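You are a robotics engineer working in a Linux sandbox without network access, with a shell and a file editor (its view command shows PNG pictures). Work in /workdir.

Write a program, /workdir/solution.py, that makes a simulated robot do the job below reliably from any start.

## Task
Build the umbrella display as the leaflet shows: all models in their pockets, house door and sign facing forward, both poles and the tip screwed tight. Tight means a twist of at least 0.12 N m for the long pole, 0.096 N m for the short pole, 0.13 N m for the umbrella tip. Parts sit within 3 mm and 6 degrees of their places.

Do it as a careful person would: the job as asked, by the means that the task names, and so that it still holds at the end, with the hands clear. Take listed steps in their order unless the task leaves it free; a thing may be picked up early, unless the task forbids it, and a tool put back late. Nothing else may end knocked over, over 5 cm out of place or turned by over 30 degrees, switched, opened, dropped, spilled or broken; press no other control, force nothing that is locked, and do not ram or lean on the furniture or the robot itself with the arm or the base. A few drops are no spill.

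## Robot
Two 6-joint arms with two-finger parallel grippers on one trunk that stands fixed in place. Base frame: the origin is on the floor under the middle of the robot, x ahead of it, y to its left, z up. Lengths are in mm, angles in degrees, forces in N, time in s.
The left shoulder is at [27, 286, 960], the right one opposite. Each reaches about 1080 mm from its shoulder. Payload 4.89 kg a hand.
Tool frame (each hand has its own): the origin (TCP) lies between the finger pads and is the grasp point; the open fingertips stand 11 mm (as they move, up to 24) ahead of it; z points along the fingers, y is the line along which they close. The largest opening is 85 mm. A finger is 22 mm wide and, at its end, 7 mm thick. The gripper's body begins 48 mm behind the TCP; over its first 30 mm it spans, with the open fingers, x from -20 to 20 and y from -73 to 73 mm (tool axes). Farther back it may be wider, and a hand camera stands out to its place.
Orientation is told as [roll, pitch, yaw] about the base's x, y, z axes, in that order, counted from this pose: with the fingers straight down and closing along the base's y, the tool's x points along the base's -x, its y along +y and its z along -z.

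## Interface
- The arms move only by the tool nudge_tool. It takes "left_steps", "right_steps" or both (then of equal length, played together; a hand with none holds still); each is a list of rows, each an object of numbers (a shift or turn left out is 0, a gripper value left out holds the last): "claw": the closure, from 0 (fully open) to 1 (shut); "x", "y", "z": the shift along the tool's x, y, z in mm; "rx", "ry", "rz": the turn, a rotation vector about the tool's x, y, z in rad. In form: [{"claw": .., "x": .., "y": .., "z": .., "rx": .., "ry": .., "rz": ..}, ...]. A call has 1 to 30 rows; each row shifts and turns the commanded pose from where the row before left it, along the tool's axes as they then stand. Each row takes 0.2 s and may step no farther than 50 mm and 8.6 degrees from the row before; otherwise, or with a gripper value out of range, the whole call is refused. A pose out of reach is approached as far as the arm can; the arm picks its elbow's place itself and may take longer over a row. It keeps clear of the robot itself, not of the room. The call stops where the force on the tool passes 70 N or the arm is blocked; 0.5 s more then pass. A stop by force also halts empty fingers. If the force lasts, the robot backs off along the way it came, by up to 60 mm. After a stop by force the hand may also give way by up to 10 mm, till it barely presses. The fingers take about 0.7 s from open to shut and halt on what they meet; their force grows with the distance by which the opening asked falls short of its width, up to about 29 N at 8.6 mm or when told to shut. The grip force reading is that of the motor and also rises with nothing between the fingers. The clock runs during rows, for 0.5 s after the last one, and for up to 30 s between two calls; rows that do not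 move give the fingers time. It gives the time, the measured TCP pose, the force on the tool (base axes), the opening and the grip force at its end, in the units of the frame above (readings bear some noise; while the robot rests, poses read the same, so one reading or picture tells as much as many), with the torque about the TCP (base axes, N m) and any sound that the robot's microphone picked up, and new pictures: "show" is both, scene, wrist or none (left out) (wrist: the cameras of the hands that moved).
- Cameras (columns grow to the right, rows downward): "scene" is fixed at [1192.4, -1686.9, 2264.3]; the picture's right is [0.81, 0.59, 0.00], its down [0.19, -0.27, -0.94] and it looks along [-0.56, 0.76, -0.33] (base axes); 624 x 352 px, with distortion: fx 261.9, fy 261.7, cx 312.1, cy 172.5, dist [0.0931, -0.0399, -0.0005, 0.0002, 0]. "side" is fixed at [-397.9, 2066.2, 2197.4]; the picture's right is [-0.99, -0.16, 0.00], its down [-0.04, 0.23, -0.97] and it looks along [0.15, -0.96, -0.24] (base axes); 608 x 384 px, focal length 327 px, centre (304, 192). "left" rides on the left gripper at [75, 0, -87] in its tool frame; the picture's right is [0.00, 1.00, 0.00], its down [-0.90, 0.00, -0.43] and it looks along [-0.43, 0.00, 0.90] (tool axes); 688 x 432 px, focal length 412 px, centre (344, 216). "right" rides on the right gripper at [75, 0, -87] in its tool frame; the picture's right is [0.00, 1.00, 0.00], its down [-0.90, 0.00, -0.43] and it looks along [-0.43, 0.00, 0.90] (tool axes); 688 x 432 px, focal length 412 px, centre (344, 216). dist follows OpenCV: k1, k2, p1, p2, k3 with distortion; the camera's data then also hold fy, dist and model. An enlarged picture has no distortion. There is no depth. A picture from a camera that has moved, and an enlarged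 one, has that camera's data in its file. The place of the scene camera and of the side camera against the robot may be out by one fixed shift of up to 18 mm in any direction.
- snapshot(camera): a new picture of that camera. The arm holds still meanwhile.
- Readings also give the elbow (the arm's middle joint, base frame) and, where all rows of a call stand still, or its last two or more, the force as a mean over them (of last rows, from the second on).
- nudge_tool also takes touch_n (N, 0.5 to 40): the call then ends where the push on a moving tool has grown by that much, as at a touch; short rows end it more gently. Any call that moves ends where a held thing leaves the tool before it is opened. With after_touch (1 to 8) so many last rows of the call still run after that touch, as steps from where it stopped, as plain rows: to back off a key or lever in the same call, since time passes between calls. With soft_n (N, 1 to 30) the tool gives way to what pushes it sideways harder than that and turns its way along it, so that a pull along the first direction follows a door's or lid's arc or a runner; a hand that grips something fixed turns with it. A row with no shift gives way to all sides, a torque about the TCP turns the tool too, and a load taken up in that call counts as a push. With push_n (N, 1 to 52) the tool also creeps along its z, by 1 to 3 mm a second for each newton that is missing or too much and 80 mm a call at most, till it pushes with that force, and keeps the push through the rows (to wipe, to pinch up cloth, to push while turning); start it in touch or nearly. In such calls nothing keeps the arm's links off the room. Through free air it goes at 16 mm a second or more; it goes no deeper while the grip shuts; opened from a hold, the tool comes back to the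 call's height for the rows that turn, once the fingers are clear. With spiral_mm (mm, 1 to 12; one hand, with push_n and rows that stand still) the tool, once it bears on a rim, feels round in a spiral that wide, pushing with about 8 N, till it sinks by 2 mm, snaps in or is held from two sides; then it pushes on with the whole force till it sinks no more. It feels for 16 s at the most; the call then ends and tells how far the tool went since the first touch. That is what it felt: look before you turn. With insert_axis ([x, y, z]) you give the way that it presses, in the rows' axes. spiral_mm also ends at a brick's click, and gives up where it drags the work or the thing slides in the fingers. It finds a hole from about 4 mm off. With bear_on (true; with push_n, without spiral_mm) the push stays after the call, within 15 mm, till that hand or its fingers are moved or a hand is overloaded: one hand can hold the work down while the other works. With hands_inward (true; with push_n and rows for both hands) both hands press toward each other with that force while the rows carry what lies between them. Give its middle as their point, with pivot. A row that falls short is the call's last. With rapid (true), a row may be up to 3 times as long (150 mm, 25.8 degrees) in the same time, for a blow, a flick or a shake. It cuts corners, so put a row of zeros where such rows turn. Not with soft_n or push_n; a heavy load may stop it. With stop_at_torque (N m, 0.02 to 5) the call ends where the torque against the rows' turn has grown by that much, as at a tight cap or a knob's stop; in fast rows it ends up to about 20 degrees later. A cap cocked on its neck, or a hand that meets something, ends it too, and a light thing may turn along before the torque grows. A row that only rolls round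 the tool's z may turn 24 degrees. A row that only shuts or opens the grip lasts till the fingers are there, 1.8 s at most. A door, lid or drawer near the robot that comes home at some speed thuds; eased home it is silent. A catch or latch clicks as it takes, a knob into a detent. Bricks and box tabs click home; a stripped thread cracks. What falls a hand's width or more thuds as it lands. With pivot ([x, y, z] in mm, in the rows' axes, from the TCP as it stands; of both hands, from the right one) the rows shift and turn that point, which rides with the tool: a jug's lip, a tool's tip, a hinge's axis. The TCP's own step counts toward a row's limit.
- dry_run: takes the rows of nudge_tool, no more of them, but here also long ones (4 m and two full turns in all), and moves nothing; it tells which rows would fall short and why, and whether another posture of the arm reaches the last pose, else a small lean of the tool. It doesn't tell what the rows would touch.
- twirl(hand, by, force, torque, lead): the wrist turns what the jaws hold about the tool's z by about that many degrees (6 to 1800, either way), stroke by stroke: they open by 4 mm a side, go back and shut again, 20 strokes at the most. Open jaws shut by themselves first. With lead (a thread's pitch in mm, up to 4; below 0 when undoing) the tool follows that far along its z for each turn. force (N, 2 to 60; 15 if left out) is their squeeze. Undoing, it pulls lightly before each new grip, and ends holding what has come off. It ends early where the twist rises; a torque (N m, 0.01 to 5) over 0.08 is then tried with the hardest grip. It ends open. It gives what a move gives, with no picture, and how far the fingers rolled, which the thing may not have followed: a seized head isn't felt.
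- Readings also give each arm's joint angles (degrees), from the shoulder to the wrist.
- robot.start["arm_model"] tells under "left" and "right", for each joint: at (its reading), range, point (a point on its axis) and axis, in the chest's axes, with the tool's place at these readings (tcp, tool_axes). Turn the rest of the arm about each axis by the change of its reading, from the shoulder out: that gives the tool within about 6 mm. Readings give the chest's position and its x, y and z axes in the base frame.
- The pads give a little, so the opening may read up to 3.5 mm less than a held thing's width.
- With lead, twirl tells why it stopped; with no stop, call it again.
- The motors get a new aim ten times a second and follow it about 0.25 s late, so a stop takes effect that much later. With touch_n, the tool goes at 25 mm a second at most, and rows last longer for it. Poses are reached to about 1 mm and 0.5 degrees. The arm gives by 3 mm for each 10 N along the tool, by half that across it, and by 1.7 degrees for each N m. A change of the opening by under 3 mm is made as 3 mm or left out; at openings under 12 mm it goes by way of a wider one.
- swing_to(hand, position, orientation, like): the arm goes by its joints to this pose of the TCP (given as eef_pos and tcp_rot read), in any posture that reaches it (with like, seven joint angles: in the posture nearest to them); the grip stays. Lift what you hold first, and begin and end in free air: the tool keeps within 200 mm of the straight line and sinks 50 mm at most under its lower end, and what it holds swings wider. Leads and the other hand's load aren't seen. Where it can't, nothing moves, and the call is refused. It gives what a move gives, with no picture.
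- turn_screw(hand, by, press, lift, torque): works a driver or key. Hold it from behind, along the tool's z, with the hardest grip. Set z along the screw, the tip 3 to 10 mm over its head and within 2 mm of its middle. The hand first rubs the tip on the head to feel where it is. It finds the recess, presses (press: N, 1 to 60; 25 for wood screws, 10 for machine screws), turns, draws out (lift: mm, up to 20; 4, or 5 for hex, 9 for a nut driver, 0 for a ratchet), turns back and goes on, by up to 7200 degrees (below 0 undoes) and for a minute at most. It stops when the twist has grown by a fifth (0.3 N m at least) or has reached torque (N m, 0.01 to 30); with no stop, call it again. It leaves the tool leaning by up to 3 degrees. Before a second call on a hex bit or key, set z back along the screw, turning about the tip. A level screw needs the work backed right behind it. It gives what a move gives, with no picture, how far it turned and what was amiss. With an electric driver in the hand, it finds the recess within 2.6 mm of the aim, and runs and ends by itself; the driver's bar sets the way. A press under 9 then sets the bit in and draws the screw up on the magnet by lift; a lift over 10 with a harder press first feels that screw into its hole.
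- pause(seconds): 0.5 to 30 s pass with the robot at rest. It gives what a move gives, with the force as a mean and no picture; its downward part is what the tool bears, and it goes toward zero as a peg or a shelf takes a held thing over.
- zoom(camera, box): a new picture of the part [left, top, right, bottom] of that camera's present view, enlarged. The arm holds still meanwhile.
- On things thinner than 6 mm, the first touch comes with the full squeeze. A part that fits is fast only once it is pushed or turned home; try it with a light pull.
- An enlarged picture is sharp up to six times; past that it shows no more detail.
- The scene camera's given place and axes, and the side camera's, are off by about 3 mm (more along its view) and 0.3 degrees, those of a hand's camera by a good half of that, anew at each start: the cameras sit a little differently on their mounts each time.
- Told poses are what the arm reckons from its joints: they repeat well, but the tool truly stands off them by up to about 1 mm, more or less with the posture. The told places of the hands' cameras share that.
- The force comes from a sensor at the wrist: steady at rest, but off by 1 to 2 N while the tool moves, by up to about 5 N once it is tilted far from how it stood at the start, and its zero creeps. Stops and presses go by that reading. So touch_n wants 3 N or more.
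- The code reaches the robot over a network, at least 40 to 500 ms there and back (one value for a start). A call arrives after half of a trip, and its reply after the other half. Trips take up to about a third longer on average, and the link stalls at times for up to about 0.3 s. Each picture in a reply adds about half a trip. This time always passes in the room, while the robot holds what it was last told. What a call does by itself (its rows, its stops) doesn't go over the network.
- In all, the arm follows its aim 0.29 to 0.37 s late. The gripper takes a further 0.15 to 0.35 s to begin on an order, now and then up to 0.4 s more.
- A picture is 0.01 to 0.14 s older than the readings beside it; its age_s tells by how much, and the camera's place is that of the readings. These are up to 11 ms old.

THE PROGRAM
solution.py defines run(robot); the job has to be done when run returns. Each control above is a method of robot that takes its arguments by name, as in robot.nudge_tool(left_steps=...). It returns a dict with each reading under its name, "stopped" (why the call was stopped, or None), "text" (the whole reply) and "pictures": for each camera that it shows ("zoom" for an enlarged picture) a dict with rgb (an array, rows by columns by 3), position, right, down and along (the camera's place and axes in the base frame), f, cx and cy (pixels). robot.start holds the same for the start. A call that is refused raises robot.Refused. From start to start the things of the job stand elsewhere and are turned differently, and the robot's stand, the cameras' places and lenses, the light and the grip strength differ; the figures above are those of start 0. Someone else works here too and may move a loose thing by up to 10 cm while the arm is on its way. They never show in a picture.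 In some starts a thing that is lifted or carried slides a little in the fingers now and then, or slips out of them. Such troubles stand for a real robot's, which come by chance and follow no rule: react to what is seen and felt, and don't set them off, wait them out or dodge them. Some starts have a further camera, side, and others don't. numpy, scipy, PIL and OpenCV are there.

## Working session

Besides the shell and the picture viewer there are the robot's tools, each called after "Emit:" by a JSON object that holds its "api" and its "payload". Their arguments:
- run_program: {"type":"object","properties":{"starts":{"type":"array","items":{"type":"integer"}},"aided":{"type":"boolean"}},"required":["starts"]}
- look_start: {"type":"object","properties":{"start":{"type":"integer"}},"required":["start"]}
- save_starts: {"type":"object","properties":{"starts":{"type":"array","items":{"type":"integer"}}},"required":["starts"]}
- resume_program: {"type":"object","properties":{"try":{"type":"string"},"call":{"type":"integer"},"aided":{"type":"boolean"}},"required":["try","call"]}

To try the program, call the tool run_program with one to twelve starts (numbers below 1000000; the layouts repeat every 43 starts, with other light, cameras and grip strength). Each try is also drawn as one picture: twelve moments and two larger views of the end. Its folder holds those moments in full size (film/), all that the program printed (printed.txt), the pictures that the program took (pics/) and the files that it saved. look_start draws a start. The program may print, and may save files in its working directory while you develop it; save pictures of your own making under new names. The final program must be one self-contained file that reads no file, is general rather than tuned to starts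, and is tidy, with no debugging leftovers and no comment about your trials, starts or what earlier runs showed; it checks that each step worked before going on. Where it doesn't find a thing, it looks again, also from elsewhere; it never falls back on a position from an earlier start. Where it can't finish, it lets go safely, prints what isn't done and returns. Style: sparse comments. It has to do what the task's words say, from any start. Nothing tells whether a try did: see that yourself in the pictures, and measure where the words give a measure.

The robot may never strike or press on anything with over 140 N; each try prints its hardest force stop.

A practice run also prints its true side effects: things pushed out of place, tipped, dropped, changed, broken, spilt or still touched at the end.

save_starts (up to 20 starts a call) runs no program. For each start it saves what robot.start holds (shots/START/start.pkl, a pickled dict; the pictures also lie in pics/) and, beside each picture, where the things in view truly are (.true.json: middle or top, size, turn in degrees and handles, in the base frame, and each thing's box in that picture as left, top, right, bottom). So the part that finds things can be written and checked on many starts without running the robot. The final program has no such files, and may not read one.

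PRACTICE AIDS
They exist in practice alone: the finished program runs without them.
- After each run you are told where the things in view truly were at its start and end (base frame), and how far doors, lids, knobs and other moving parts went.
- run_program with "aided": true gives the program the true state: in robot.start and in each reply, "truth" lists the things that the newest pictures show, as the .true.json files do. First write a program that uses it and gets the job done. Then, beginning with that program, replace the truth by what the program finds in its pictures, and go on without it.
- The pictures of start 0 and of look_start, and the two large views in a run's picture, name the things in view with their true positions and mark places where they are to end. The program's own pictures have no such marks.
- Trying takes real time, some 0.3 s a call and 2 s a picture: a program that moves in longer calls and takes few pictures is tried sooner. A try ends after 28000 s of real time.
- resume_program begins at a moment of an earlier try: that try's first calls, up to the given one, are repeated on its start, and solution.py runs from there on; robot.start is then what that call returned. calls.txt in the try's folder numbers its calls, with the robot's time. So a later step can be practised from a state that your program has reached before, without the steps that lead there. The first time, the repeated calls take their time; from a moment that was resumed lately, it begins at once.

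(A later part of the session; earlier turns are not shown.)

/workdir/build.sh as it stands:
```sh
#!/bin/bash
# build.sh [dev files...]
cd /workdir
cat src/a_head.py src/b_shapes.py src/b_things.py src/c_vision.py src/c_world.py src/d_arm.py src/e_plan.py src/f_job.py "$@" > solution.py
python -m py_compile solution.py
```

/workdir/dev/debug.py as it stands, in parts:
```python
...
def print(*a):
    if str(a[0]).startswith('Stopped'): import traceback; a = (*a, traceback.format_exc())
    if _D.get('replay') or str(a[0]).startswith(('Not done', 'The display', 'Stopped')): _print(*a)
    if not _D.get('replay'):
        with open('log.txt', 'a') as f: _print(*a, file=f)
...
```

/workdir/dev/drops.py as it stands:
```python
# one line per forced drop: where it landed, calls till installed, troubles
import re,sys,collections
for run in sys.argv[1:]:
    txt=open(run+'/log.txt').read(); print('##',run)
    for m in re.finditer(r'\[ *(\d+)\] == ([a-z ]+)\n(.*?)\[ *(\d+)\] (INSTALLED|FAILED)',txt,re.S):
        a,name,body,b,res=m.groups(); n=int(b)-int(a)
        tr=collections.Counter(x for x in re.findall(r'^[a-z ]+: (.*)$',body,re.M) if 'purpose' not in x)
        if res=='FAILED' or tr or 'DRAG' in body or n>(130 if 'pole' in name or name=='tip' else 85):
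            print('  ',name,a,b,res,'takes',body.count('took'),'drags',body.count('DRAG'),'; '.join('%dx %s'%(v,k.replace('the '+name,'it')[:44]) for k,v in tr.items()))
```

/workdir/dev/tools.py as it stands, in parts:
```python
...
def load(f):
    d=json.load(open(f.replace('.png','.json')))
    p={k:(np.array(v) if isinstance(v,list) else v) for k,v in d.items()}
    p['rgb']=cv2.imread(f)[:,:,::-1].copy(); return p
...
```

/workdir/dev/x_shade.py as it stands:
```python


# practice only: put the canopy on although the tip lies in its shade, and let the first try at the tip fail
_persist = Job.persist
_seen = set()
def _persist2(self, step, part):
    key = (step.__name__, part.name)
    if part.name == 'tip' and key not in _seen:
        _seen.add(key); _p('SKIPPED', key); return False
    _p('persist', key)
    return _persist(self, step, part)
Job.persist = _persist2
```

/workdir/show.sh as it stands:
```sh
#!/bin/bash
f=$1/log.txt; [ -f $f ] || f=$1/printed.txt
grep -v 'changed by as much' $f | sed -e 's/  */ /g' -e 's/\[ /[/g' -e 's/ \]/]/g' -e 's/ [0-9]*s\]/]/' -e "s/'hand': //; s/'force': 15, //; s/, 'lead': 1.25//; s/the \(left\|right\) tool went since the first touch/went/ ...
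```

```bash
cd /workdir && ./show.sh runs/028_start88 | sed -n '/== long pole/,/== canopy/p' | cut -c1-150 | grep -v find1
```

```text
[49] == long pole
[53] find2 0.80 l [707.3 -60.3 770.5] off [0.2 0. 0.4 0.] err [-0.8 0.5 0.9] yaw 0 tilt 0/0
[62] twirl {'left', 'by': 1020, 'torque': 0.22} TIGHT [('fingers rolled', 0.0)] [707.0, -61.0, 841.1]
[69] find2 0.78 l [707.6 -60.8 770.2] off [0.4 -0.2 0.3 0.] err [-0.6 0.2 0.7] yaw 0 tilt 0/0
[69] INSTALLED long pole cpu 133
[69] == short pole
[73] find2 0.60 l [890.4 -121.8 749.2] off [192.9 -91.3 90.3 0.] err [-0.3 -0.5 1.] yaw 0 tilt 90/90
[75] find2 0.67 l [890.4 -121.3 750.3] off [192.8 -90.2 94.6 0.] err [1. -1.1 -0.8] yaw 0 tilt 85/90
[75] DRAG short pole
[80] nudge_tool {'push_n': 5} [] [850.5, -115.3, 772.5]
[86] find2 0.82 l [883.9 -116.5 749.5] off [185.1 -90.9 91.1 0.] err [-0.2 -0.6 0.8] yaw 0 tilt 89/90
[86] plan short pole left cost 11.7 grip 2 77 open 85 lean 15/15 goal [554.76 -115.67 748.1]
[98] took short pole width 76.8
[100] hold stayed 0.62 same 0.1 q 0.68 est-true [0.6 -0.7 -1.3] tilt 90/90 off [147.4 -69.6 -68.8]
[108] find2 0.83 l [555.2 -115.1 748.6] off [161.9 -92. 90.1 0.] err [-0.6 0.5 0.5] yaw 0 tilt 90/90
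[108] plan short pole left cost 8.2 grip None 16 open 31 lean 30/60 goal [707.47 -60.16 845.7]
[117] took short pole width 15.6
[119] hold stayed 0.48 same 0.7 q 0.49 est-true [0.1 0.1 -0.2] tilt 0/0 off [-0.5 -1.2 31.3]
[122] hold stayed 0.42 same -0.0 q 0.44 est-true [0.1 0.6 0.2] tilt 0/0 off [0.4 0.3 16.1]
[129] sink in -0.8
[136] find2 0.93 l [707. -60.6 845.7] off [0.7 5.5 0.4 0.] err [-0.9 0.2 0.2] yaw 0 tilt 0/0
[148] twirl {'left', 'by': 1020, 'torque': 0.21} [('fingers rolled', 1020.0)] [707.3, -61.2, 899.3]
[149] twirl {'left', 'by': 1020, 'torque': 0.21} TIGHT [('fingers rolled', 414.0)] [707.4, -60.8, 898.7]
[156] find2 0.88 l [707.2 -60.4 840.7] off [0.3 0.3 0.3 0.] err [-0.8 0.4 0.2] yaw 0 tilt 0/0
[156] INSTALLED short pole cpu 185
[162] == house
[162] INSTALLED house cpu 189
[162] == boat
[162] INSTALLED boat cpu 189
[162] == sign
[162] INSTALLED sign cpu 189
[162] == car
[162] INSTALLED car cpu 189
[162] == foot ring
[162] INSTALLED foot ring cpu 189
[162] == long pole
[162] INSTALLED long pole cpu 189
[162] == short pole
[162] INSTALLED short pole cpu 189
[162] == canopy
```

```bash
cd /workdir && ./build.sh dev/debug.py dev/x_shade.py && echo ok
```

```text
ok
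```

Emit:
{"api": "run_program", "payload": {"starts": [135,178], "aided": true}}

```text
start 135: the program ran to its end; ended at 1483 s after 493 calls; force stops 0; side effects: none; picture: runs/029_start135/film.png
truly, at the start (base frame, mm): display house middle [614.0, 243.0, 763.0], turned 170.0 degrees; display boat middle [581.0, 119.0, 755.0], turned 15.0 degrees; display car middle [674.0, 29.0, 755.0], turned 130.0 degrees; display sign middle [647.0, 509.0, 760.0], turned 150.0 degrees; foot ring middle [669.0, 374.0, 745.0], turned 27.0 degrees; umbrella canopy middle [845.0, 447.0, 768.0], turned -84.0 degrees; long pole middle [821.0, -58.0, 789.0], turned -111.0 degrees; short pole middle [840.0, -10.0, 788.0], turned -111.0 degrees; memory stick middle [725.0, 625.0, 773.0], turned -90.0 degrees; driving monitor middle [695.0, 680.0, 768.0], turned -90.0 degrees; antenna middle [795.0, 625.0, 778.0], turned -90.0 degrees; driving monitor middle [760.0, 680.0, 768.0], turned -90.0 degrees; plug-in holder middle [760.0, 658.0, 750.0], turned -90.0 degrees; driving monitor middle [825.0, 680.0, 768.0], turned -90.0 degrees; display base middle [770.0, 205.0, 759.0], turned -90.0 degrees; pole board middle [840.0, -10.0, 753.0], turned -111.0 degrees
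truly, at the end (base frame, mm): display house middle [802.0, 258.0, 777.0], turned -90.0 degrees; display boat middle [804.0, 153.0, 769.0], turned -90.0 degrees; display car middle [744.0, 205.0, 769.0], turned -90.0 degrees; display sign middle [701.0, 205.0, 774.0], turned -90.0 degrees; umbrella canopy middle [790.0, 205.0, 879.0], turned -90.0 degrees; umbrella tip middle [790.0, 205.0, 923.0], turned -173.0 degrees; driving monitor middle [695.0, 680.0, 768.0], turned -90.0 degrees
The display is built.

start 178: the program ran to its end; ended at 1443 s after 491 calls; force stops 0; side effects: none; picture: runs/029_start178/film.png
truly, at the start (base frame, mm): display house middle [614.0, 243.0, 763.0], turned 170.0 degrees; display boat middle [581.0, 119.0, 755.0], turned 15.0 degrees; display car middle [674.0, 29.0, 755.0], turned 130.0 degrees; display sign middle [647.0, 509.0, 760.0], turned 150.0 degrees; foot ring middle [669.0, 374.0, 745.0], turned 27.0 degrees; umbrella canopy middle [845.0, 447.0, 768.0], turned -84.0 degrees; long pole middle [821.0, -58.0, 789.0], turned -111.0 degrees; short pole middle [840.0, -10.0, 788.0], turned -111.0 degrees; umbrella tip middle [895.0, 231.0, 749.0], turned 121.0 degrees; memory stick middle [725.0, 625.0, 773.0], turned -90.0 degrees; antenna middle [795.0, 625.0, 778.0], turned -90.0 degrees; driving monitor middle [695.0, 680.0, 768.0], turned -90.0 degrees; driving monitor middle [760.0, 680.0, 768.0], turned -90.0 degrees; plug-in holder middle [760.0, 658.0, 750.0], turned -90.0 degrees; pole board middle [840.0, -10.0, 753.0], turned -111.0 degrees; driving monitor middle [825.0, 680.0, 768.0], turned -90.0 degrees
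truly, at the end (base frame, mm): display house middle [803.0, 258.0, 777.0], turned -90.0 degrees; display boat middle [804.0, 153.0, 769.0], turned -90.0 degrees; display car middle [744.0, 205.0, 769.0], turned -90.0 degrees; display sign middle [701.0, 205.0, 774.0], turned -90.0 degrees; foot ring middle [791.0, 205.0, 765.0], turned -18.0 degrees; umbrella canopy middle [790.0, 205.0, 880.0], turned -89.0 degrees; umbrella tip middle [790.0, 205.0, 923.0], turned -177.0 degrees; driving monitor middle [695.0, 680.0, 768.0], turned -90.0 degrees
The display is built.
```

```bash
cd /workdir && for s in 135 178; do ./show.sh runs/029_start$s | sed -n '/SKIPPED/,$p' | cut -c1-130 | grep -v 'find1\|hold stayed'; done; ./build.sh dev/debug.py dev/x_drop.py
```

```text
[307] SKIPPED ('withdraw', 'tip')
[307] == canopy
[307] persist ('advance', 'canopy')
[311] find2 0.95 l [844.2 445.4 740.3] off [248.5 -110.7 0.4 5.6] err [-0.6 -1.5 1.3] yaw -0 tilt 1/0
[311] plan canopy left cost 0.3 grip None 26 open 41 lean 0/0 goal [790.16 203.1 851.65]
[323] took canopy width 25.9
[335] {'spiral_mm': 2} [('went', [0.2, 0.3, -18.0])] [790.1, 203.3, 920.8]
[335] sink in 0.5
[343] find2 0.92 l [789.4 203.3 851.8] off [1. 1.1 0.1 2.8] err [-0.6 -0.7 0.8] yaw -0 tilt 0/0
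[343] INSTALLED canopy cpu 161
[343] == tip
[343] SKIPPED ('advance', 'tip')
[343] FAILED tip cpu 161
[343] persist ('withdraw', 'canopy')
[347] find2 0.92 l [789.5 203.2 851.7] off [1. 0.5 0.3 2.4] err [-0.5 -0.9 0.7] yaw -0 tilt 0/0
[347] plan canopy left cost 0.0 grip None 26 open 41 lean 0/0 goal [642. 439. 740.]
[356] took canopy width 25.2
[367] find2 0.96 l [641.9 439.1 741.] off [278.5 -109.9 0.5 29.9] err [-0. -1.1 2.] yaw 0 tilt 0/0
[367] persist ('withdraw', 'tip')
[372] find2 0.85 l [904.3 219.2 749.2] off [115.8 -159.8 90.1 0.] err [-0.7 -0.6 0.2] yaw 0 tilt 90/90
[372] plan tip left cost 0.3 grip None 17.6 open 32.6 lean 0/0 goal [574.02 100.49 748.8]
[386] took tip width 18.0
[398] find2 0.89 l [571.8 97.7 748.9] off [241.1 -158.9 89.1 0.] err [-0.4 -1.1 0.1] yaw 0 tilt 89/88
[398] == canopy
[398] persist ('advance', 'canopy')
[402] find2 0.82 l [641.4 438.5 740.5] off [278.2 -111.1 0.6 29.9] err [-0.4 -1.3 1.5] yaw 0 tilt 1/0
[402] plan canopy left cost 0.1 grip None 26 open 41 lean 0/0 goal [791.27 204.04 851.3]
[415] took canopy width 25.9
[425] {'spiral_mm': 2} [('went', [-0.8, 1.2, -18.0])] [788.7, 204.7, 920.9]
[425] sink in 0.9
[433] find2 0.92 l [788.9 204.4 852.] off [0.1 0.8 0.3 2.2] err [-0.9 -0.6 1.] yaw 0 tilt 0/0
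[433] INSTALLED canopy cpu 187
[433] == tip
[433] persist ('advance', 'tip')
[437] find2 0.89 l [571.8 98. 748.9] off [241.7 -158.8 88.2 0.] err [-0.4 -0.8 0.4] yaw 0 tilt 88/88
[437] plan tip left cost 7.5 grip None 17.6 open 32.6 lean 45/45 goal [788.8 204.32 912.81]
[446] took tip width 17.5
[458] sink in 2.8
[465] find2 0.62 l [789.5 203.6 912.8] off [0.7 4.6 1.7 0.] err [-0.4 -0.9 -0.3] yaw 0 tilt 2/0
[477] twirl {'left', 'by': 1020, 'torque': 0.18} [('fingers rolled', 1020.0)] [790.5, 203.5, 935.9]
[478] twirl {'left', 'by': 1020, 'torque': 0.18} TIGHT [('fingers rolled', 412.0)] [789.9, 204.1, 934.8]
[485] find2 0.66 l [789.3 204. 908.2] off [0.5 0.2 0.6 0.] err [-0.7 -1.2 0.2] yaw 0 tilt 1/0
[485] INSTALLED tip cpu 206
The display is built.
[310] SKIPPED ('withdraw', 'tip')
[310] == canopy
[310] persist ('advance', 'canopy')
[314] find2 0.94 l [844.7 445.9 740.7] off [248.5 -110.6 0.3 5.6] err [-0.2 -1. 1.7] yaw -1 tilt 0/0
[314] plan canopy left cost 0.1 grip None 26 open 41 lean 0/0 goal [789.6 203.87 851.78]
[325] took canopy width 26.0
[334] sink in 1.0
[342] find2 0.90 l [790.1 204.4 852.2] off [0.3 0.7 0.3 2.2] err [0.1 0.3 1.2] yaw 0 tilt 0/0
[342] INSTALLED canopy cpu 155
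[342] == tip
[342] SKIPPED ('advance', 'tip')
[342] FAILED tip cpu 155
[342] persist ('withdraw', 'canopy')
[346] find2 0.89 l [790.1 204.4 852.2] off [0.5 0.7 0.3 2.3] err [0.1 0.3 1.3] yaw 0 tilt 0/0
[346] plan canopy left cost 0.0 grip None 26 open 41 lean 0/0 goal [644. 441. 740.]
[360] took canopy width 25.2
[371] find2 0.89 l [644.4 440.2 741.] off [278.1 -110.6 0.5 30.6] err [0.3 -0.6 2.] yaw -1 tilt 0/0
[371] persist ('withdraw', 'tip')
[375] find2 0.91 l [904.6 219.7 749.5] off [115.9 -159.4 89.9 0.] err [-0.5 -0.2 0.5] yaw 0 tilt 90/90
[375] plan tip left cost 0.3 grip None 17.6 open 32.6 lean 0/0 goal [576.02 98.49 748.8]
[387] took tip width 18.0
[399] find2 0.90 l [573.3 96.4 749.8] off [241.5 -158.2 89.7 0.] err [-0.9 0.7 0.9] yaw 0 tilt 90/87
[399] == canopy
[399] persist ('advance', 'canopy')
[403] find2 0.93 l [643.9 440.1 740.6] off [278.2 -110.9 0.4 30.6] err [-0. -0.7 1.6] yaw -1 tilt 0/0
[403] plan canopy left cost 0.2 grip None 26 open 41 lean 0/0 goal [790.85 203.84 851.37]
[416] took canopy width 26.0
[427] {'spiral_mm': 2} [('went', [0.7, 1.0, -18.1])] [790.1, 204.4, 921.2]
[427] sink in 0.3
[435] find2 0.87 l [790.1 205.2 852.3] off [0.6 1.5 0.2 2.8] err [0.1 0. 1.3] yaw -0 tilt 0/0
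[435] INSTALLED canopy cpu 183
[435] == tip
[435] persist ('advance', 'tip')
[439] find2 0.92 l [573.7 96.2 748.7] off [242.2 -159.4 87.5 0.] err [-0.3 0.7 0.4] yaw 0 tilt 88/87
[439] plan tip left cost 7.2 grip None 17.6 open 32.6 lean 43/45 goal [790.59 204.88 912.7]
[449] took tip width 18.0
[459] sink in -1.0
[466] find2 0.64 l [790.2 204.6 913.4] off [0.2 5. 1. 0.] err [0.1 -0.6 0.4] yaw 0 tilt 1/0
[475] twirl {'left', 'by': 1020, 'torque': 0.18} [('fingers rolled', 1020.0)] [789.9, 203.9, 936.9]
[476] twirl {'left', 'by': 1020, 'torque': 0.18} TIGHT [('fingers rolled', 410.0)] [790.3, 204.4, 934.8]
[483] find2 0.68 l [790.3 204.7 908.5] off [0.7 0.5 0.4 0.] err [0.2 -0.4 0.5] yaw 0 tilt 0/0
[483] INSTALLED tip cpu 203
The display is built.
```

Emit:
{"api": "run_program", "payload": {"starts": [98,99,100,101,102,103,104,105,106,107,108,109], "aided": true}}

```text
start 98: the program ran to its end; ended at 2630 s after 1039 calls; force stops 0; side effects: none; picture: runs/030_start98/film.png
truly, at the start (base frame, mm): display house middle [711.0, -92.0, 763.0], turned 127.0 degrees; display boat middle [598.0, -171.0, 755.0], turned -151.0 degrees; display car middle [592.0, 137.0, 755.0], turned 41.0 degrees; display sign middle [621.0, 314.0, 760.0], turned 29.0 degrees; foot ring middle [612.0, 384.0, 745.0], turned -176.0 degrees; umbrella canopy middle [829.0, 380.0, 768.0], turned -114.0 degrees; long pole middle [874.0, -180.0, 789.0], turned -79.0 degrees; short pole middle [864.0, -129.0, 788.0], turned -79.0 degrees; umbrella tip middle [689.0, 235.0, 749.0], turned -119.0 degrees; memory stick middle [725.0, 525.0, 773.0], turned -90.0 degrees; antenna middle [795.0, 525.0, 778.0], turned -90.0 degrees; driving monitor middle [695.0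, 580.0, 768.0], turned -90.0 degrees; driving monitor middle [760.0, 580.0, 768.0], turned -90.0 degrees; pole board middle [864.0, -129.0, 753.0], turned -79.0 degrees; plug-in holder middle [760.0, 558.0, 750.0], turned -90.0 degrees; driving monitor middle [825.0, 580.0, 768.0], turned -90.0 degrees
truly, at the end (base frame, mm): display house middle [802.0, 161.0, 777.0], turned -89.0 degrees; display boat middle [804.0, 54.0, 769.0], turned -90.0 degrees; display car middle [744.0, 106.0, 769.0], turned -90.0 degrees; display sign middle [701.0, 106.0, 774.0], turned -90.0 degrees; foot ring middle [790.0, 106.0, 765.0], turned -134.0 degrees; umbrella canopy middle [785.0, 280.0, 770.0], turned 43.0 degrees; long pole middle [790.0, 106.0, 809.0], turned -57.0 degrees; short pole middle [790.0, 106.0, 879.0], turned -61.0 degrees; driving monitor middle [695.0, 580.0, 768.0], turned -90.0 degrees
Not done: canopy, tip

start 99: the program ran to its end; ended at 2504 s after 946 calls; force stops 0; side effects: none; picture: runs/030_start99/film.png
truly, at the start (base frame, mm): display house middle [615.0, 150.0, 763.0], turned -49.0 degrees; display boat middle [627.0, -49.0, 755.0], turned -131.0 degrees; display car middle [766.0, 39.0, 755.0], turned 49.0 degrees; display sign middle [644.0, 447.0, 760.0], turned 73.0 degrees; foot ring middle [606.0, 222.0, 745.0], turned -179.0 degrees; umbrella canopy middle [782.0, 446.0, 768.0], turned -104.0 degrees; long pole middle [848.0, -82.0, 789.0], turned -87.0 degrees; short pole middle [846.0, -30.0, 788.0], turned -87.0 degrees; umbrella tip middle [643.0, 18.0, 749.0], turned -123.0 degrees; display base middle [770.0, 205.0, 759.0], turned -90.0 degrees; memory stick middle [725.0, 625.0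, 773.0], turned -90.0 degrees; antenna middle [795.0, 625.0, 778.0], turned -90.0 degrees; driving monitor middle [695.0, 680.0, 768.0], turned -90.0 degrees; pole board middle [846.0, -30.0, 753.0], turned -87.0 degrees; plug-in holder middle [760.0, 658.0, 750.0], turned -90.0 degrees; driving monitor middle [760.0, 680.0, 768.0], turned -90.0 degrees
truly, at the end (base frame, mm): display house middle [802.0, 259.0, 777.0], turned -90.0 degrees; display boat middle [804.0, 153.0, 769.0], turned -90.0 degrees; display car middle [744.0, 205.0, 769.0], turned -90.0 degrees; display sign middle [701.0, 205.0, 774.0], turned -90.0 degrees; umbrella canopy middle [790.0, 205.0, 879.0], turned -90.0 degrees; umbrella tip middle [790.0, 205.0, 923.0], turned 137.0 degrees
The display is built.

start 100: the program ran to its end; ended at 2735 s after 1031 calls; force stops 0; side effects: none; picture: runs/030_start100/film.png
truly, at the start (base frame, mm): display house middle [570.0, -181.0, 763.0], turned 100.0 degrees; display boat middle [800.0, -110.0, 755.0], turned 3.0 degrees; display car middle [482.0, 39.0, 755.0], turned -69.0 degrees; display sign middle [509.0, 205.0, 760.0], turned 9.0 degrees; foot ring middle [661.0, -114.0, 745.0], turned -78.0 degrees; umbrella canopy middle [735.0, 287.0, 768.0], turned -11.0 degrees; long pole middle [738.0, -208.0, 789.0], turned -92.0 degrees; short pole middle [740.0, -156.0, 788.0], turned -92.0 degrees; umbrella tip middle [655.0, -206.0, 755.0], turned -43.0 degrees; display base middle [670.0, 55.0, 759.0], turned -90.0 degrees; leaflet middle [949.0, 118.0, 873.0], turned -88.0 degrees; pole board middle [740.0, -156.0, 753.0], turned -92.0 degrees; plug-in holder middle [660.0, 508.0, 750.0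], turned -90.0 degrees; driving monitor middle [595.0, 530.0, 768.0], turned -90.0 degrees; driving monitor middle [660.0, 530.0, 768.0], turned -90.0 degrees
truly, at the end (base frame, mm): display house middle [717.0, 105.0, 777.0], turned -94.0 degrees; display boat middle [711.0, -1.0, 769.0], turned -94.0 degrees; display car middle [656.0, 55.0, 769.0], turned -94.0 degrees; display sign middle [612.0, 59.0, 774.0], turned -94.0 degrees; umbrella canopy middle [701.0, 52.0, 879.0], turned -96.0 degrees; umbrella tip middle [701.0, 52.0, 923.0], turned -110.0 degrees; driving monitor middle [595.0, 530.0, 768.0], turned -90.0 degrees; driving monitor middle [660.0, 530.0, 768.0], turned -90.0 degrees
The display is built.

start 101: the program ran to its end; ended at 1167 s after 503 calls; force stops 0; side effects: none; picture: runs/030_start101/film.png
truly, at the start (base frame, mm): display house middle [564.0, -248.0, 763.0], turned 129.0 degrees; display boat middle [737.0, -176.0, 755.0], turned 72.0 degrees; display car middle [616.0, -136.0, 755.0], turned 166.0 degrees; display sign middle [575.0, 173.0, 760.0], turned -96.0 degrees; foot ring middle [550.0, 17.0, 745.0], turned 89.0 degrees; umbrella canopy middle [762.0, 235.0, 768.0], turned -82.0 degrees; long pole middle [885.0, -278.0, 789.0], turned -69.0 degrees; short pole middle [866.0, -229.0, 788.0], turned -69.0 degrees; umbrella tip middle [736.0, -258.0, 749.0], turned -71.0 degrees; display base middle [720.0, 5.0, 759.0], turned -90.0 degrees; leaflet middle [979.0, 96.0, 873.0], turned -93.0 degrees
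truly, at the end (base frame, mm): display house middle [752.0, 59.0, 777.0], turned -90.0 degrees; display boat middle [754.0, -47.0, 769.0], turned -90.0 degrees; display car middle [694.0, 5.0, 769.0], turned -90.0 degrees; display sign middle [651.0, 5.0, 774.0], turned -90.0 degrees; foot ring middle [740.0, 5.0, 765.0], turned 26.0 degrees; umbrella canopy middle [762.0, 235.0, 768.0], turned -82.0 degrees; long pole middle [112.0, 148.0, 54.0], turned 84.0 degrees; driving monitor middle [645.0, 480.0, 768.0], turned -90.0 degrees
Not done: long pole, short pole, canopy, tip

start 102: the program ran to its end; ended at 1970 s after 670 calls; force stops 0; side effects: none; picture: runs/030_start102/film.png
truly, at the start (base frame, mm): display house middle [600.0, 254.0, 763.0], turned 31.0 degrees; display boat middle [636.0, -43.0, 755.0], turned 42.0 degrees; display car middle [604.0, 158.0, 755.0], turned -17.0 degrees; display sign middle [656.0, 369.0, 760.0], turned 46.0 degrees; umbrella canopy middle [827.0, 474.0, 768.0], turned -14.0 degrees; long pole middle [817.0, -51.0, 789.0], turned -125.0 degrees; short pole middle [847.0, -8.0, 788.0], turned -125.0 degrees; umbrella tip middle [929.0, 323.0, 749.0], turned 101.0 degrees; display base middle [770.0, 205.0, 759.0], turned -90.0 degrees; memory stick middle [725.0, 625.0, 773.0], turned -90.0 degrees; pole board middle [847.0, -8.0, 753.0], turned -125.0 degrees; driving monitor middle [695.0, 680.0, 768.0], turned -90.0 degrees
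truly, at the end (base frame, mm): display house middle [802.0, 259.0, 777.0], turned -91.0 degrees; display boat middle [804.0, 153.0, 769.0], turned -90.0 degrees; display car middle [744.0, 205.0, 769.0], turned -90.0 degrees; display sign middle [701.0, 205.0, 774.0], turned -90.0 degrees; foot ring middle [790.0, 205.0, 765.0], turned 8.0 degrees; umbrella canopy middle [797.0, 373.0, 770.0], turned -174.0 degrees; long pole middle [790.0, 205.0, 809.0], turned -6.0 degrees; short pole middle [790.0, 205.0, 879.0], turned -123.0 degrees; umbrella tip middle [929.0, 323.0, 749.0], turned 101.0 degrees; driving monitor middle [695.0, 680.0, 768.0], turned -90.0 degrees
Not done: canopy, tip

start 103: the program ran to its end; ended at 2255 s after 757 calls; force stops 0; side effects: none; picture: runs/030_start103/film.png
truly, at the start (base frame, mm): display house middle [514.0, 243.0, 763.0], turned -19.0 degrees; display boat middle [591.0, 79.0, 755.0], turned 22.0 degrees; display car middle [586.0, -32.0, 755.0], turned 66.0 degrees; display sign middle [564.0, 409.0, 760.0], turned -92.0 degrees; foot ring middle [588.0, 282.0, 745.0], turned 31.0 degrees; umbrella canopy middle [747.0, 450.0, 768.0], turned 32.0 degrees; long pole middle [769.0, -45.0, 789.0], turned -105.0 degrees; short pole middle [782.0, 5.0, 788.0], turned -105.0 degrees; umbrella tip middle [645.0, -112.0, 749.0], turned -136.0 degrees; display base middle [720.0, 205.0, 759.0], turned -90.0 degrees; memory stick middle [675.0, 625.0, 773.0], turned -90.0 degrees; antenna middle [745.0, 625.0, 778.0], turned -90.0 degrees; pole board middle [782.0, 5.0, 753.0], turned -105.0 degrees; plug-in holder middle [710.0, 658.0, 750.0], turned -90.0 degrees; driving monitor middle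 [645.0, 680.0, 768.0], turned -90.0 degrees; driving monitor middle [710.0, 680.0, 768.0], turned -90.0 degrees
truly, at the end (base frame, mm): display house middle [767.0, 246.0, 777.0], turned -93.0 degrees; display boat middle [764.0, 140.0, 769.0], turned -93.0 degrees; display car middle [708.0, 195.0, 769.0], turned -93.0 degrees; display sign middle [675.0, 197.0, 771.0], turned -93.0 degrees; umbrella canopy middle [753.0, 193.0, 880.0], turned -95.0 degrees; umbrella tip middle [753.0, 193.0, 923.0], turned -158.0 degrees; driving monitor middle [645.0, 680.0, 768.0], turned -90.0 degrees
Not done: sign

start 104: the program ran to its end; ended at 2188 s after 817 calls; force stops 0; side effects: none; picture: runs/030_start104/film.png
truly, at the start (base frame, mm): display house middle [584.0, -249.0, 763.0], turned 171.0 degrees; display boat middle [623.0, -97.0, 755.0], turned 156.0 degrees; display car middle [709.0, -194.0, 755.0], turned 94.0 degrees; display sign middle [600.0, 130.0, 760.0], turned 123.0 degrees; foot ring middle [602.0, 295.0, 745.0], turned 53.0 degrees; umbrella canopy middle [781.0, 272.0, 768.0], turned -82.0 degrees; long pole middle [819.0, -262.0, 789.0], turned -92.0 degrees; short pole middle [821.0, -210.0, 788.0], turned -92.0 degrees; umbrella tip middle [715.0, -318.0, 755.0], turned -170.0 degrees; pole board middle [821.0, -210.0, 753.0], turned -92.0 degrees; display base middle [770.0, 5.0, 759.0], turned -90.0 degrees; memory stick middle [725.0, 425.0, 773.0], turned -90.0 degrees; driving monitor middle [695.0, 480.0, 768.0], turned -90.0 degrees
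truly, at the end (base frame, mm): display house middle [834.0, 59.0, 777.0], turned -90.0 degrees; display boat middle [837.0, -48.0, 769.0], turned -90.0 degrees; display car middle [777.0, 4.0, 769.0], turned -90.0 degrees; display sign middle [734.0, 4.0, 774.0], turned -90.0 degrees; umbrella canopy middle [823.0, 5.0, 879.0], turned -87.0 degrees; umbrella tip middle [823.0, 4.0, 923.0], turned -105.0 degrees
The display is built.

start 105: the program ran to its end; ended at 2064 s after 706 calls; force stops 0; side effects: none; picture: runs/030_start105/film.png
truly, at the start (base frame, mm): display house middle [443.0, -167.0, 763.0], turned -94.0 degrees; display boat middle [463.0, 118.0, 755.0], turned 59.0 degrees; display car middle [381.0, -60.0, 755.0], turned -5.0 degrees; display sign middle [665.0, 320.0, 760.0], turned -123.0 degrees; foot ring middle [535.0, 270.0, 745.0], turned -146.0 degrees; umbrella canopy middle [801.0, 193.0, 768.0], turned 15.0 degrees; long pole middle [478.0, -240.0, 789.0], turned -132.0 degrees; short pole middle [513.0, -202.0, 788.0], turned -132.0 degrees; pole board middle [513.0, -202.0, 753.0], turned -132.0 degrees; display base middle [619.0, 25.0, 759.0], turned -135.0 degrees; leaflet middle [835.0, -174.0, 873.0], turned -145.0 degrees
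truly, at the end (base frame, mm): display house middle [680.0, 40.0, 777.0], turned -135.0 degrees; display boat middle [606.0, -36.0, 769.0], turned -135.0 degrees; display car middle [601.0, 43.0, 769.0], turned -135.0 degrees; display sign middle [570.0, 73.0, 774.0], turned -135.0 degrees; foot ring middle [633.0, 10.0, 765.0], turned 61.0 degrees; umbrella canopy middle [633.0, 10.0, 879.0], turned 46.0 degrees; umbrella tip middle [633.0, 11.0, 923.0], turned -61.0 degrees
The display is built.

start 106: the program ran to its end; ended at 2097 s after 690 calls; force stops 0; side effects: none; picture: runs/030_start106/film.png
truly, at the start (base frame, mm): display house middle [657.0, -13.0, 763.0], turned 109.0 degrees; display boat middle [733.0, -12.0, 755.0], turned -123.0 degrees; display car middle [619.0, 198.0, 755.0], turned -143.0 degrees; display sign middle [609.0, 366.0, 760.0], turned -158.0 degrees; foot ring middle [591.0, -66.0, 745.0], turned -155.0 degrees; umbrella canopy middle [827.0, 389.0, 768.0], turned -90.0 degrees; long pole middle [834.0, -89.0, 789.0], turned -115.0 degrees; short pole middle [856.0, -42.0, 788.0], turned -115.0 degrees; umbrella tip middle [806.0, -51.0, 749.0], turned -15.0 degrees; display base middle [770.0, 155.0, 759.0], turned -90.0 degrees; memory stick middle [725.0, 575.0, 773.0], turned -90.0 degrees; pole board middle [856.0, -42.0, 753.0], turned -115.0 degrees; antenna middle [795.0, 575.0, 778.0], turned -90.0 degrees
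truly, at the end (base frame, mm): display house middle [802.0, 209.0, 777.0], turned -90.0 degrees; display boat middle [804.0, 103.0, 769.0], turned -89.0 degrees; display car middle [744.0, 155.0, 769.0], turned -90.0 degrees; display sign middle [701.0, 155.0, 774.0], turned -90.0 degrees; umbrella canopy middle [790.0, 155.0, 880.0], turned -88.0 degrees; long pole middle [790.0, 155.0, 809.0], turned -93.0 degrees; umbrella tip middle [790.0, 155.0, 923.0], turned 40.0 degrees; driving monitor middle [695.0, 630.0, 768.0], turned -90.0 degrees
The display is built.

start 107: the program ran to its end; ended at 1894 s after 712 calls; force stops 0; side effects: none; picture: runs/030_start107/film.png
truly, at the start (base frame, mm): display house middle [542.0, -74.0, 763.0], turned -175.0 degrees; display boat middle [524.0, -160.0, 755.0], turned -161.0 degrees; display car middle [643.0, -184.0, 755.0], turned -41.0 degrees; display sign middle [526.0, 206.0, 760.0], turned 120.0 degrees; foot ring middle [503.0, 65.0, 745.0], turned 59.0 degrees; umbrella canopy middle [836.0, 276.0, 768.0], turned 79.0 degrees; long pole middle [792.0, -268.0, 789.0], turned -93.0 degrees; short pole middle [795.0, -216.0, 788.0], turned -93.0 degrees; umbrella tip middle [816.0, 18.0, 749.0], turned -138.0 degrees; pole board middle [795.0, -216.0, 753.0], turned -93.0 degrees; display base middle [670.0, 5.0, 759.0], turned -90.0 degrees; memory stick middle [625.0, 425.0, 773.0], turned -90.0 degrees; antenna middle [695.0, 425.0, 778.0], turned -90.0 degrees; driving monitor middle [595.0, 480.0, 768.0], turned -90.0 degrees; plug-in holder middle [660.0, 458.0, 750.0], turned -90.0 degrees; driving monitor middle [660.0, 480.0, 768.0], turned -90.0 degrees
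truly, at the end (base frame, mm): display house middle [702.0, 59.0, 777.0], turned -90.0 degrees; display boat middle [704.0, -47.0, 769.0], turned -90.0 degrees; display car middle [645.0, 5.0, 769.0], turned -90.0 degrees; display sign middle [601.0, 5.0, 774.0], turned -90.0 degrees; umbrella canopy middle [691.0, 5.0, 879.0], turned 90.0 degrees; umbrella tip middle [691.0, 5.0, 923.0], turned 70.0 degrees; driving monitor middle [595.0, 480.0, 768.0], turned -90.0 degrees; driving monitor middle [660.0, 480.0, 768.0], turned -90.0 degrees
The display is built.

start 108: the program ran to its end; ended at 1466 s after 553 calls; force stops 0; side effects: none; picture: runs/030_start108/film.png
truly, at the start (base frame, mm): display house middle [583.0, 108.0, 763.0], turned 76.0 degrees; display boat middle [773.0, -39.0, 755.0], turned 105.0 degrees; display car middle [678.0, -60.0, 755.0], turned -92.0 degrees; display sign middle [604.0, 255.0, 760.0], turned -68.0 degrees; foot ring middle [816.0, -102.0, 745.0], turned 114.0 degrees; umbrella canopy middle [759.0, 354.0, 768.0], turned -21.0 degrees; long pole middle [926.0, -118.0, 789.0], turned -88.0 degrees; short pole middle [924.0, -66.0, 788.0], turned -88.0 degrees; umbrella tip middle [641.0, 33.0, 749.0], turned -161.0 degrees; memory stick middle [725.0, 525.0, 773.0], turned -90.0 degrees; antenna middle [795.0, 525.0, 778.0], turned -90.0 degrees; driving monitor middle [695.0, 580.0, 768.0], turned -90.0 degrees; display base middle [770.0, 105.0, 759.0], turned -90.0 degrees; plug-in holder middle [760.0, 558.0, 750.0], turned -90.0 degrees; driving monitor middle [760.0, 580.0, 768.0], turned -90.0 degrees; driving monitor middle [825.0, 580.0, 768.0], turned -90.0 degrees
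truly, at the end (base frame, mm): display house middle [803.0, 159.0, 777.0], turned -90.0 degrees; display boat middle [804.0, 53.0, 769.0], turned -90.0 degrees; display car middle [744.0, 105.0, 769.0], turned -90.0 degrees; display sign middle [701.0, 105.0, 774.0], turned -90.0 degrees; foot ring middle [790.0, 105.0, 765.0], turned 156.0 degrees; umbrella canopy middle [908.0, 88.0, 770.0], turned -90.0 degrees; long pole middle [790.0, 105.0, 809.0], turned -74.0 degrees; short pole middle [790.0, 105.0, 879.0], turned -130.0 degrees; driving monitor middle [695.0, 580.0, 768.0], turned -90.0 degrees
Not done: canopy, tip

start 109: the program ran to its end; ended at 1956 s after 856 calls; force stops 0; side effects: ud tip on the floor; picture: runs/030_start109/film.png
truly, at the start (base frame, mm): display house middle [985.0, -103.0, 763.0], turned -140.0 degrees; display boat middle [693.0, -104.0, 755.0], turned -82.0 degrees; display car middle [557.0, -11.0, 755.0], turned 178.0 degrees; display sign middle [507.0, 123.0, 760.0], turned -108.0 degrees; foot ring middle [837.0, 183.0, 745.0], turned -11.0 degrees; umbrella canopy middle [697.0, 356.0, 768.0], turned -145.0 degrees; long pole middle [790.0, -162.0, 789.0], turned -90.0 degrees; short pole middle [790.0, -110.0, 788.0], turned -90.0 degrees; umbrella tip middle [585.0, 117.0, 749.0], turned -180.0 degrees; display base middle [720.0, 105.0, 759.0], turned -90.0 degrees; pole board middle [790.0, -110.0, 753.0], turned -90.0 degrees; memory stick middle [675.0, 525.0, 773.0], turned -90.0 degrees
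truly, at the end (base frame, mm): display house middle [752.0, 159.0, 777.0], turned -90.0 degrees; display boat middle [754.0, 53.0, 769.0], turned -90.0 degrees; display car middle [695.0, 105.0, 769.0], turned -90.0 degrees; display sign middle [651.0, 105.0, 774.0], turned -90.0 degrees; foot ring middle [740.0, 106.0, 765.0], turned -174.0 degrees; umbrella canopy middle [741.0, 105.0, 880.0], turned 90.0 degrees; long pole middle [740.0, 105.0, 809.0], turned -11.0 degrees; umbrella tip middle [748.0, -335.0, 15.0], turned -31.0 degrees; driving monitor middle [645.0, 580.0, 768.0], turned -90.0 degrees
Not done: tip
```

```bash
cd /workdir && python dev/drops.py runs/030_start{98,99,100,101,102,103,104,105,106,107,108,109} | cut -c1-210; for s in 98 102 108; do grep -A5 'DROP canopy' runs/030_start$s/log.txt | grep 'DROP\|find' | cut -c1-130; done
```

```text
## runs/030_start98
   long pole 331 757 INSTALLED takes 4 drags 0 2x it does not go in
   canopy 841 1037 FAILED takes 1 drags 15 
## runs/030_start99
   car 201 344 INSTALLED takes 6 drags 0 1x stopped in row 4 (left hand): the held thing; 1x it can not be set down as it is held
   short pole 492 665 INSTALLED takes 3 drags 0 
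   sign 671 750 INSTALLED takes 2 drags 1 
   tip 779 938 INSTALLED takes 4 drags 0 1x it can not be set down as it is held
## runs/030_start100
   sign 140 348 INSTALLED takes 7 drags 1 1x stopped in row 4 (left hand): the held thing; 1x stopped in row 20 (left hand): the held thin
   foot ring 410 523 INSTALLED takes 4 drags 1 1x it can not be set down as it is held
   short pole 567 827 INSTALLED takes 4 drags 0 1x it does not go in
   tip 889 1023 INSTALLED takes 3 drags 3 
## runs/030_start101
   long pole 323 501 FAILED takes 1 drags 0 3x it was not found
## runs/030_start102
   sign 132 195 INSTALLED takes 2 drags 0 1x it has moved
   car 195 256 INSTALLED takes 2 drags 0 1x it has moved
   canopy 487 668 FAILED takes 1 drags 15 
## runs/030_start103
   house 29 87 INSTALLED takes 2 drags 0 1x it has moved
   sign 138 261 INSTALLED takes 3 drags 3 
   car 261 329 INSTALLED takes 2 drags 0 1x row 1 steps farther than a row can; nothing ; 1x stopped in row 5 (left hand): the held thing
   short pole 454 587 INSTALLED takes 2 drags 1 4x it has moved
## runs/030_start104
   long pole 308 480 INSTALLED takes 3 drags 0 1x stopped in row 4 (left hand): the held thing
   short pole 480 665 INSTALLED takes 3 drags 0 1x the base is not where it was
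   canopy 671 726 INSTALLED takes 2 drags 0 1x row 1 steps farther than a row can; nothing 
## runs/030_start105
   sign 131 198 INSTALLED takes 2 drags 0 1x stopped in row 4 (left hand): the held thing
   foot ring 276 338 INSTALLED takes 2 drags 1 
   tip 557 698 INSTALLED takes 3 drags 0 
## runs/030_start106
   sign 161 258 INSTALLED takes 3 drags 1 
## runs/030_start107
   car 188 277 INSTALLED takes 3 drags 0 
   foot ring 277 367 INSTALLED takes 2 drags 4 2x no hand can take it
   canopy 542 624 INSTALLED takes 2 drags 0 1x the base is not where it was
## runs/030_start108
   canopy 513 551 FAILED takes 1 drags 3 3x no hand can take it
## runs/030_start109
   car 198 277 INSTALLED takes 3 drags 0 1x it has slipped from its grip
   foot ring 277 348 INSTALLED takes 3 drags 0 1x stopped in row 6 (left hand): the held thing
   tip 546 694 FAILED takes 1 drags 0 3x it was not found
   tip 694 854 FAILED takes 0 drags 0 4x it was not found
[860]   DROP canopy at [  0.23  21.45 178.11]
[864]   find1 0.42 l [800.1 302.2 797.7] off [195.6 -53.7 140.    4.1] err [-1.5 13.5  5.5] yaw 52 tilt 40/144
[866]   find1 0.70 l [800.3 284.9 792.6] off [178.4 -58.8 144.8   3.9] err [-0.9  0.6 -1.1] yaw 44 tilt 35/144
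[868]   find2 0.66 l [800.2 284.7 793.3] off [178.4 -58.  144.6   3.8] err [-1.   0.2 -0.4] yaw 44 tilt 35/144
[509]   DROP canopy at [  0.27  20.55 161.5 ]
[513]   find1 0.17 l [790.9 202.5 760. ] off [  1.4 -91.5   0.1  90. ] err [  -6.1 -170.5   19. ] yaw -6 tilt 0/144
[516]   find1 0.11 l [790.9 202.5 760. ] off [  1.9 -91.6   0.1  89.9] err [  -6.1 -170.5   19. ] yaw -6 tilt 0/144
[519]   find1 0.35 l [787.3 358.8 821.3] off [154.7 -30.5 104.1  51.8] err [ 10.7 -33.6  44.3] yaw 32 tilt 76/144
[521]   find1 0.75 l [781.  378.2 792.5] off [175.1 -59.2 144.4  39.7] err [-0.2 -0.7 -1.1] yaw 44 tilt 36/144
[530]   DROP canopy at [ 35.13  45.09 198.37]
[533]   find1 0.18 l [815.   68.9 760. ] off [ 43.9 -92.    0.1  90. ] err [-93.  -19.1  19. ] yaw -90 tilt 0/144
[536]   find1 0.53 l [912.4 100.  801.8] off [122.6 -49.8 142.9   1.1] err [-4.  -3.3  8.6] yaw 1 tilt 37/144
[538]   find1 0.67 l [915.9 102.9 793.7] off [126.1 -57.9 144.5   0.5] err [ 0.5 -0.1  0.1] yaw -1 tilt 35/144
[540]   find2 0.65 l [915.9 102.9 793.6] off [126.7 -57.6 144.5   0.4] err [ 0.4 -0.2 -0. ] yaw -0 tilt 35/144
```

```bash
cd /workdir && ./show.sh runs/030_start103 | sed -n '/== sign/,/== car/p' | cut -c1-140 | head -60; ./show.sh runs/030_start103 | tail -3
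```

```text
[138] == sign
[140] find1 0.91 l [564. 409. 739.2] off [221.5 -16.3 0.1 1.6] err [0. -0. -0.2] yaw 0 tilt 0/0
[142] find2 0.92 l [563.5 409.1 740.2] off [221.9 -15.4 0.4 1.6] err [-0.4 0.2 0.7] yaw 0 tilt 0/0
[142] plan sign left cost 0.6 grip 1 14 open 29 lean 0/0 goal [650.15 204.92 755.52]
[157] took sign width 14.0
[159] DROP sign at [-0.36 -69. 42.88]
sign: dropped on purpose
[163] find1 0.70 l [632.9 269.6 747.1] off [67. -8.3 90. 2.1] err [-0.6 -1.6 -5.9] yaw -0 tilt 90/70
[165] find1 0.88 l [631.7 270.9 747.1] off [69.1 -8.2 70. 1.8] err [-0.6 -0.3 1.1] yaw 0 tilt 70/70
[167] find2 0.87 l [632. 271.2 746.3] off [69.5 -8.8 70.2 1.5] err [-0.4 -0.2 0.2] yaw 0 tilt 70/70
[167] DRAG sign
[172] nudge_tool {'push_n': 5} [] [607.6, 290.9, 786.8]
[176] find1 0.88 l [591.8 288.3 760.3] off [102.5 4.8 108.7 179.3] err [-0.7 -0.5 0.7] yaw 180 tilt 71/70
[179] find2 0.86 l [591.8 288.3 759.8] off [102.1 4.5 108.8 179.1] err [-0.8 -0.5 0.1] yaw 180 tilt 71/70
[179] DRAG sign
[185] nudge_tool {'push_n': 5} [] [607.0, 306.8, 785.9]
[189] find1 0.77 l [629.9 304.7 749.5] off [102.2 -5.9 71.5 0.1] err [-0.6 -1. 3.] yaw -1 tilt 72/70
[192] find2 0.88 l [629.5 305.4 746.8] off [103. -8.5 70.5 0.4] err [-0.9 -0.4 0.6] yaw -1 tilt 71/70
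[192] DRAG sign
[198] nudge_tool {'push_n': 5} [] [609.7, 324.7, 785.3]
[202] find1 0.86 l [592.2 322.3 761.5] off [131.4 6.1 97.2 178.9] err [-0.4 -2.6 6.9] yaw 180 tilt 83/78
[204] find2 0.90 l [592. 324.6 756.9] off [133.2 1.5 101.3 178.8] err [-0.9 -0.2 0.8] yaw -180 tilt 79/78
[204] plan sign left cost 14.0 grip 2 40 open 55 lean 34/60 goal [540.95 200.55 795.3]
[219] took sign width 40.0
[222] hold stayed 1.00 same -0.7 q 0.49 est-true [0.4 -0.2 -0.] tilt 90/90 off [4. -108.3 65.4]
[229] find1 0.99 l [540.1 200.7 796.2] off [110.9 40.9 90.2 64.5] err [-0.9 0.2 1.1] yaw 115 tilt 90/90
[231] find2 0.91 l [540.2 159.9 795.] off [119.4 39.7 90.2 48.8] err [-0.7 0.4 -0.1] yaw 131 tilt 90/90
[231] plan sign left cost 6.6 grip 1 14 open 29 lean 45/45 goal [650.87 204.72 755.37]
[243] took sign width 14.0
[245] hold stayed 0.46 [0.1, 5.2, -0.1, 3.8] q 0.85 est-true [2.8 -0.4 2.2] tilt 5/0 off [-1.1 1.2 23.5]
[247] hold stayed 0.98 same -0.2 q 0.89 est-true [2.5 -0.5 2.6] tilt 0/5 off [-0.4 0.1 26.3]
[250] hold stayed 0.89 same 0.1 q 0.62 est-true [2.9 0.2 3.2] tilt 0/5 off [-0.6 -0.1 11.5]
[254] sink in -1.3
[259] find1 0.76 l [650.6 204.9 754.8] off [0.3 -0.1 0.2 0.1] err [-0.5 -0.1 1.3] yaw -0 tilt 0/0
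[261] find2 0.92 l [650.8 204.9 754.2] off [0.5 -0.7 0.1 0.1] err [-0.2 -0.1 0.7] yaw -0 tilt 0/0
[261] INSTALLED sign cpu 219
[261] == car
[594] == sign
[594] INSTALLED sign cpu 459
[594] == car
[748] find2 0.64 l [753.1 192.6 908.5] off [0.2 0.5 0.1 0.] err [0.1 -0.4 0.5] yaw 0 tilt 0/0
[748] INSTALLED tip cpu 528
Not done: sign
```

```bash
cd /workdir && grep -B3 'row 1 steps' runs/030_start10[34]/log.txt | cut -c1-170; python - <<'EOF'
import pickle
def recs(run):
    out=[]
    with open(run+'/replies.pkl','rb') as f:
        while True:
            try: out.append(pickle.load(f))
            except EOFError: return out
for s,name in ((103,'display sign'),(103,'display base'),(100,'display base'),(104,'display base')):
    r=recs('/workdir/runs/030_start%d'%s); last=None; out=[]
    for i,x in enumerate(r):
        t={y['name']:y for y in x[2].get('truth',[])}.get(name)
        if t and (name!='display sign' or i>255):
            k=(*t['centre'],t['yaw'],t['tilt'])
            if last is None or max(abs(a-b) for a,b in zip(k,last))>1.5: out.append((i,tuple(int(v) for v in k))); last=k
    print(s,name,out)
EOF
```

```text
runs/030_start103/log.txt-[265]   plan car left cost 1.4 grip 1 26 open 41 lean 0/0 goal [694.27 204.94 755.41]
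runs/030_start103/log.txt-[277]   took car width 25.9
runs/030_start103/log.txt-[278]     stopped: stopped in row 6 (left hand): the held thing left the tool; the commanded pose is now the measured one [605.6, -1.9, 856.0] [
runs/030_start103/log.txt:car: row 1 steps farther than a row can; nothing moved
--
runs/030_start104/log.txt-[687]   took canopy width 25.2
runs/030_start104/log.txt-[688]     stopped: stopped in row 11 (left hand): the held thing left the tool; the commanded pose is now the measured one [776.6, 177.9, 1012.0
runs/030_start104/log.txt-[688]     sound thud
runs/030_start104/log.txt:canopy: row 1 steps farther than a row can; nothing moved
103 display sign [(256, (651, 205, 774, -90, 0)), (533, (661, 199, 774, -91, 0)), (544, (664, 197, 774, -93, 0)), (612, (675, 197, 771, -93, 54))]
103 display base [(0, (720, 205, 759, -90, 0)), (533, (730, 197, 759, -92, 0)), (544, (733, 194, 759, -93, 0))]
100 display base [(0, (670, 55, 759, -90, 0)), (218, (681, 53, 759, -94, 0))]
104 display base [(0, (770, 5, 759, -90, 0)), (511, (801, 4, 759, -90, 0)), (513, (803, 4, 759, -90, 0))]
```

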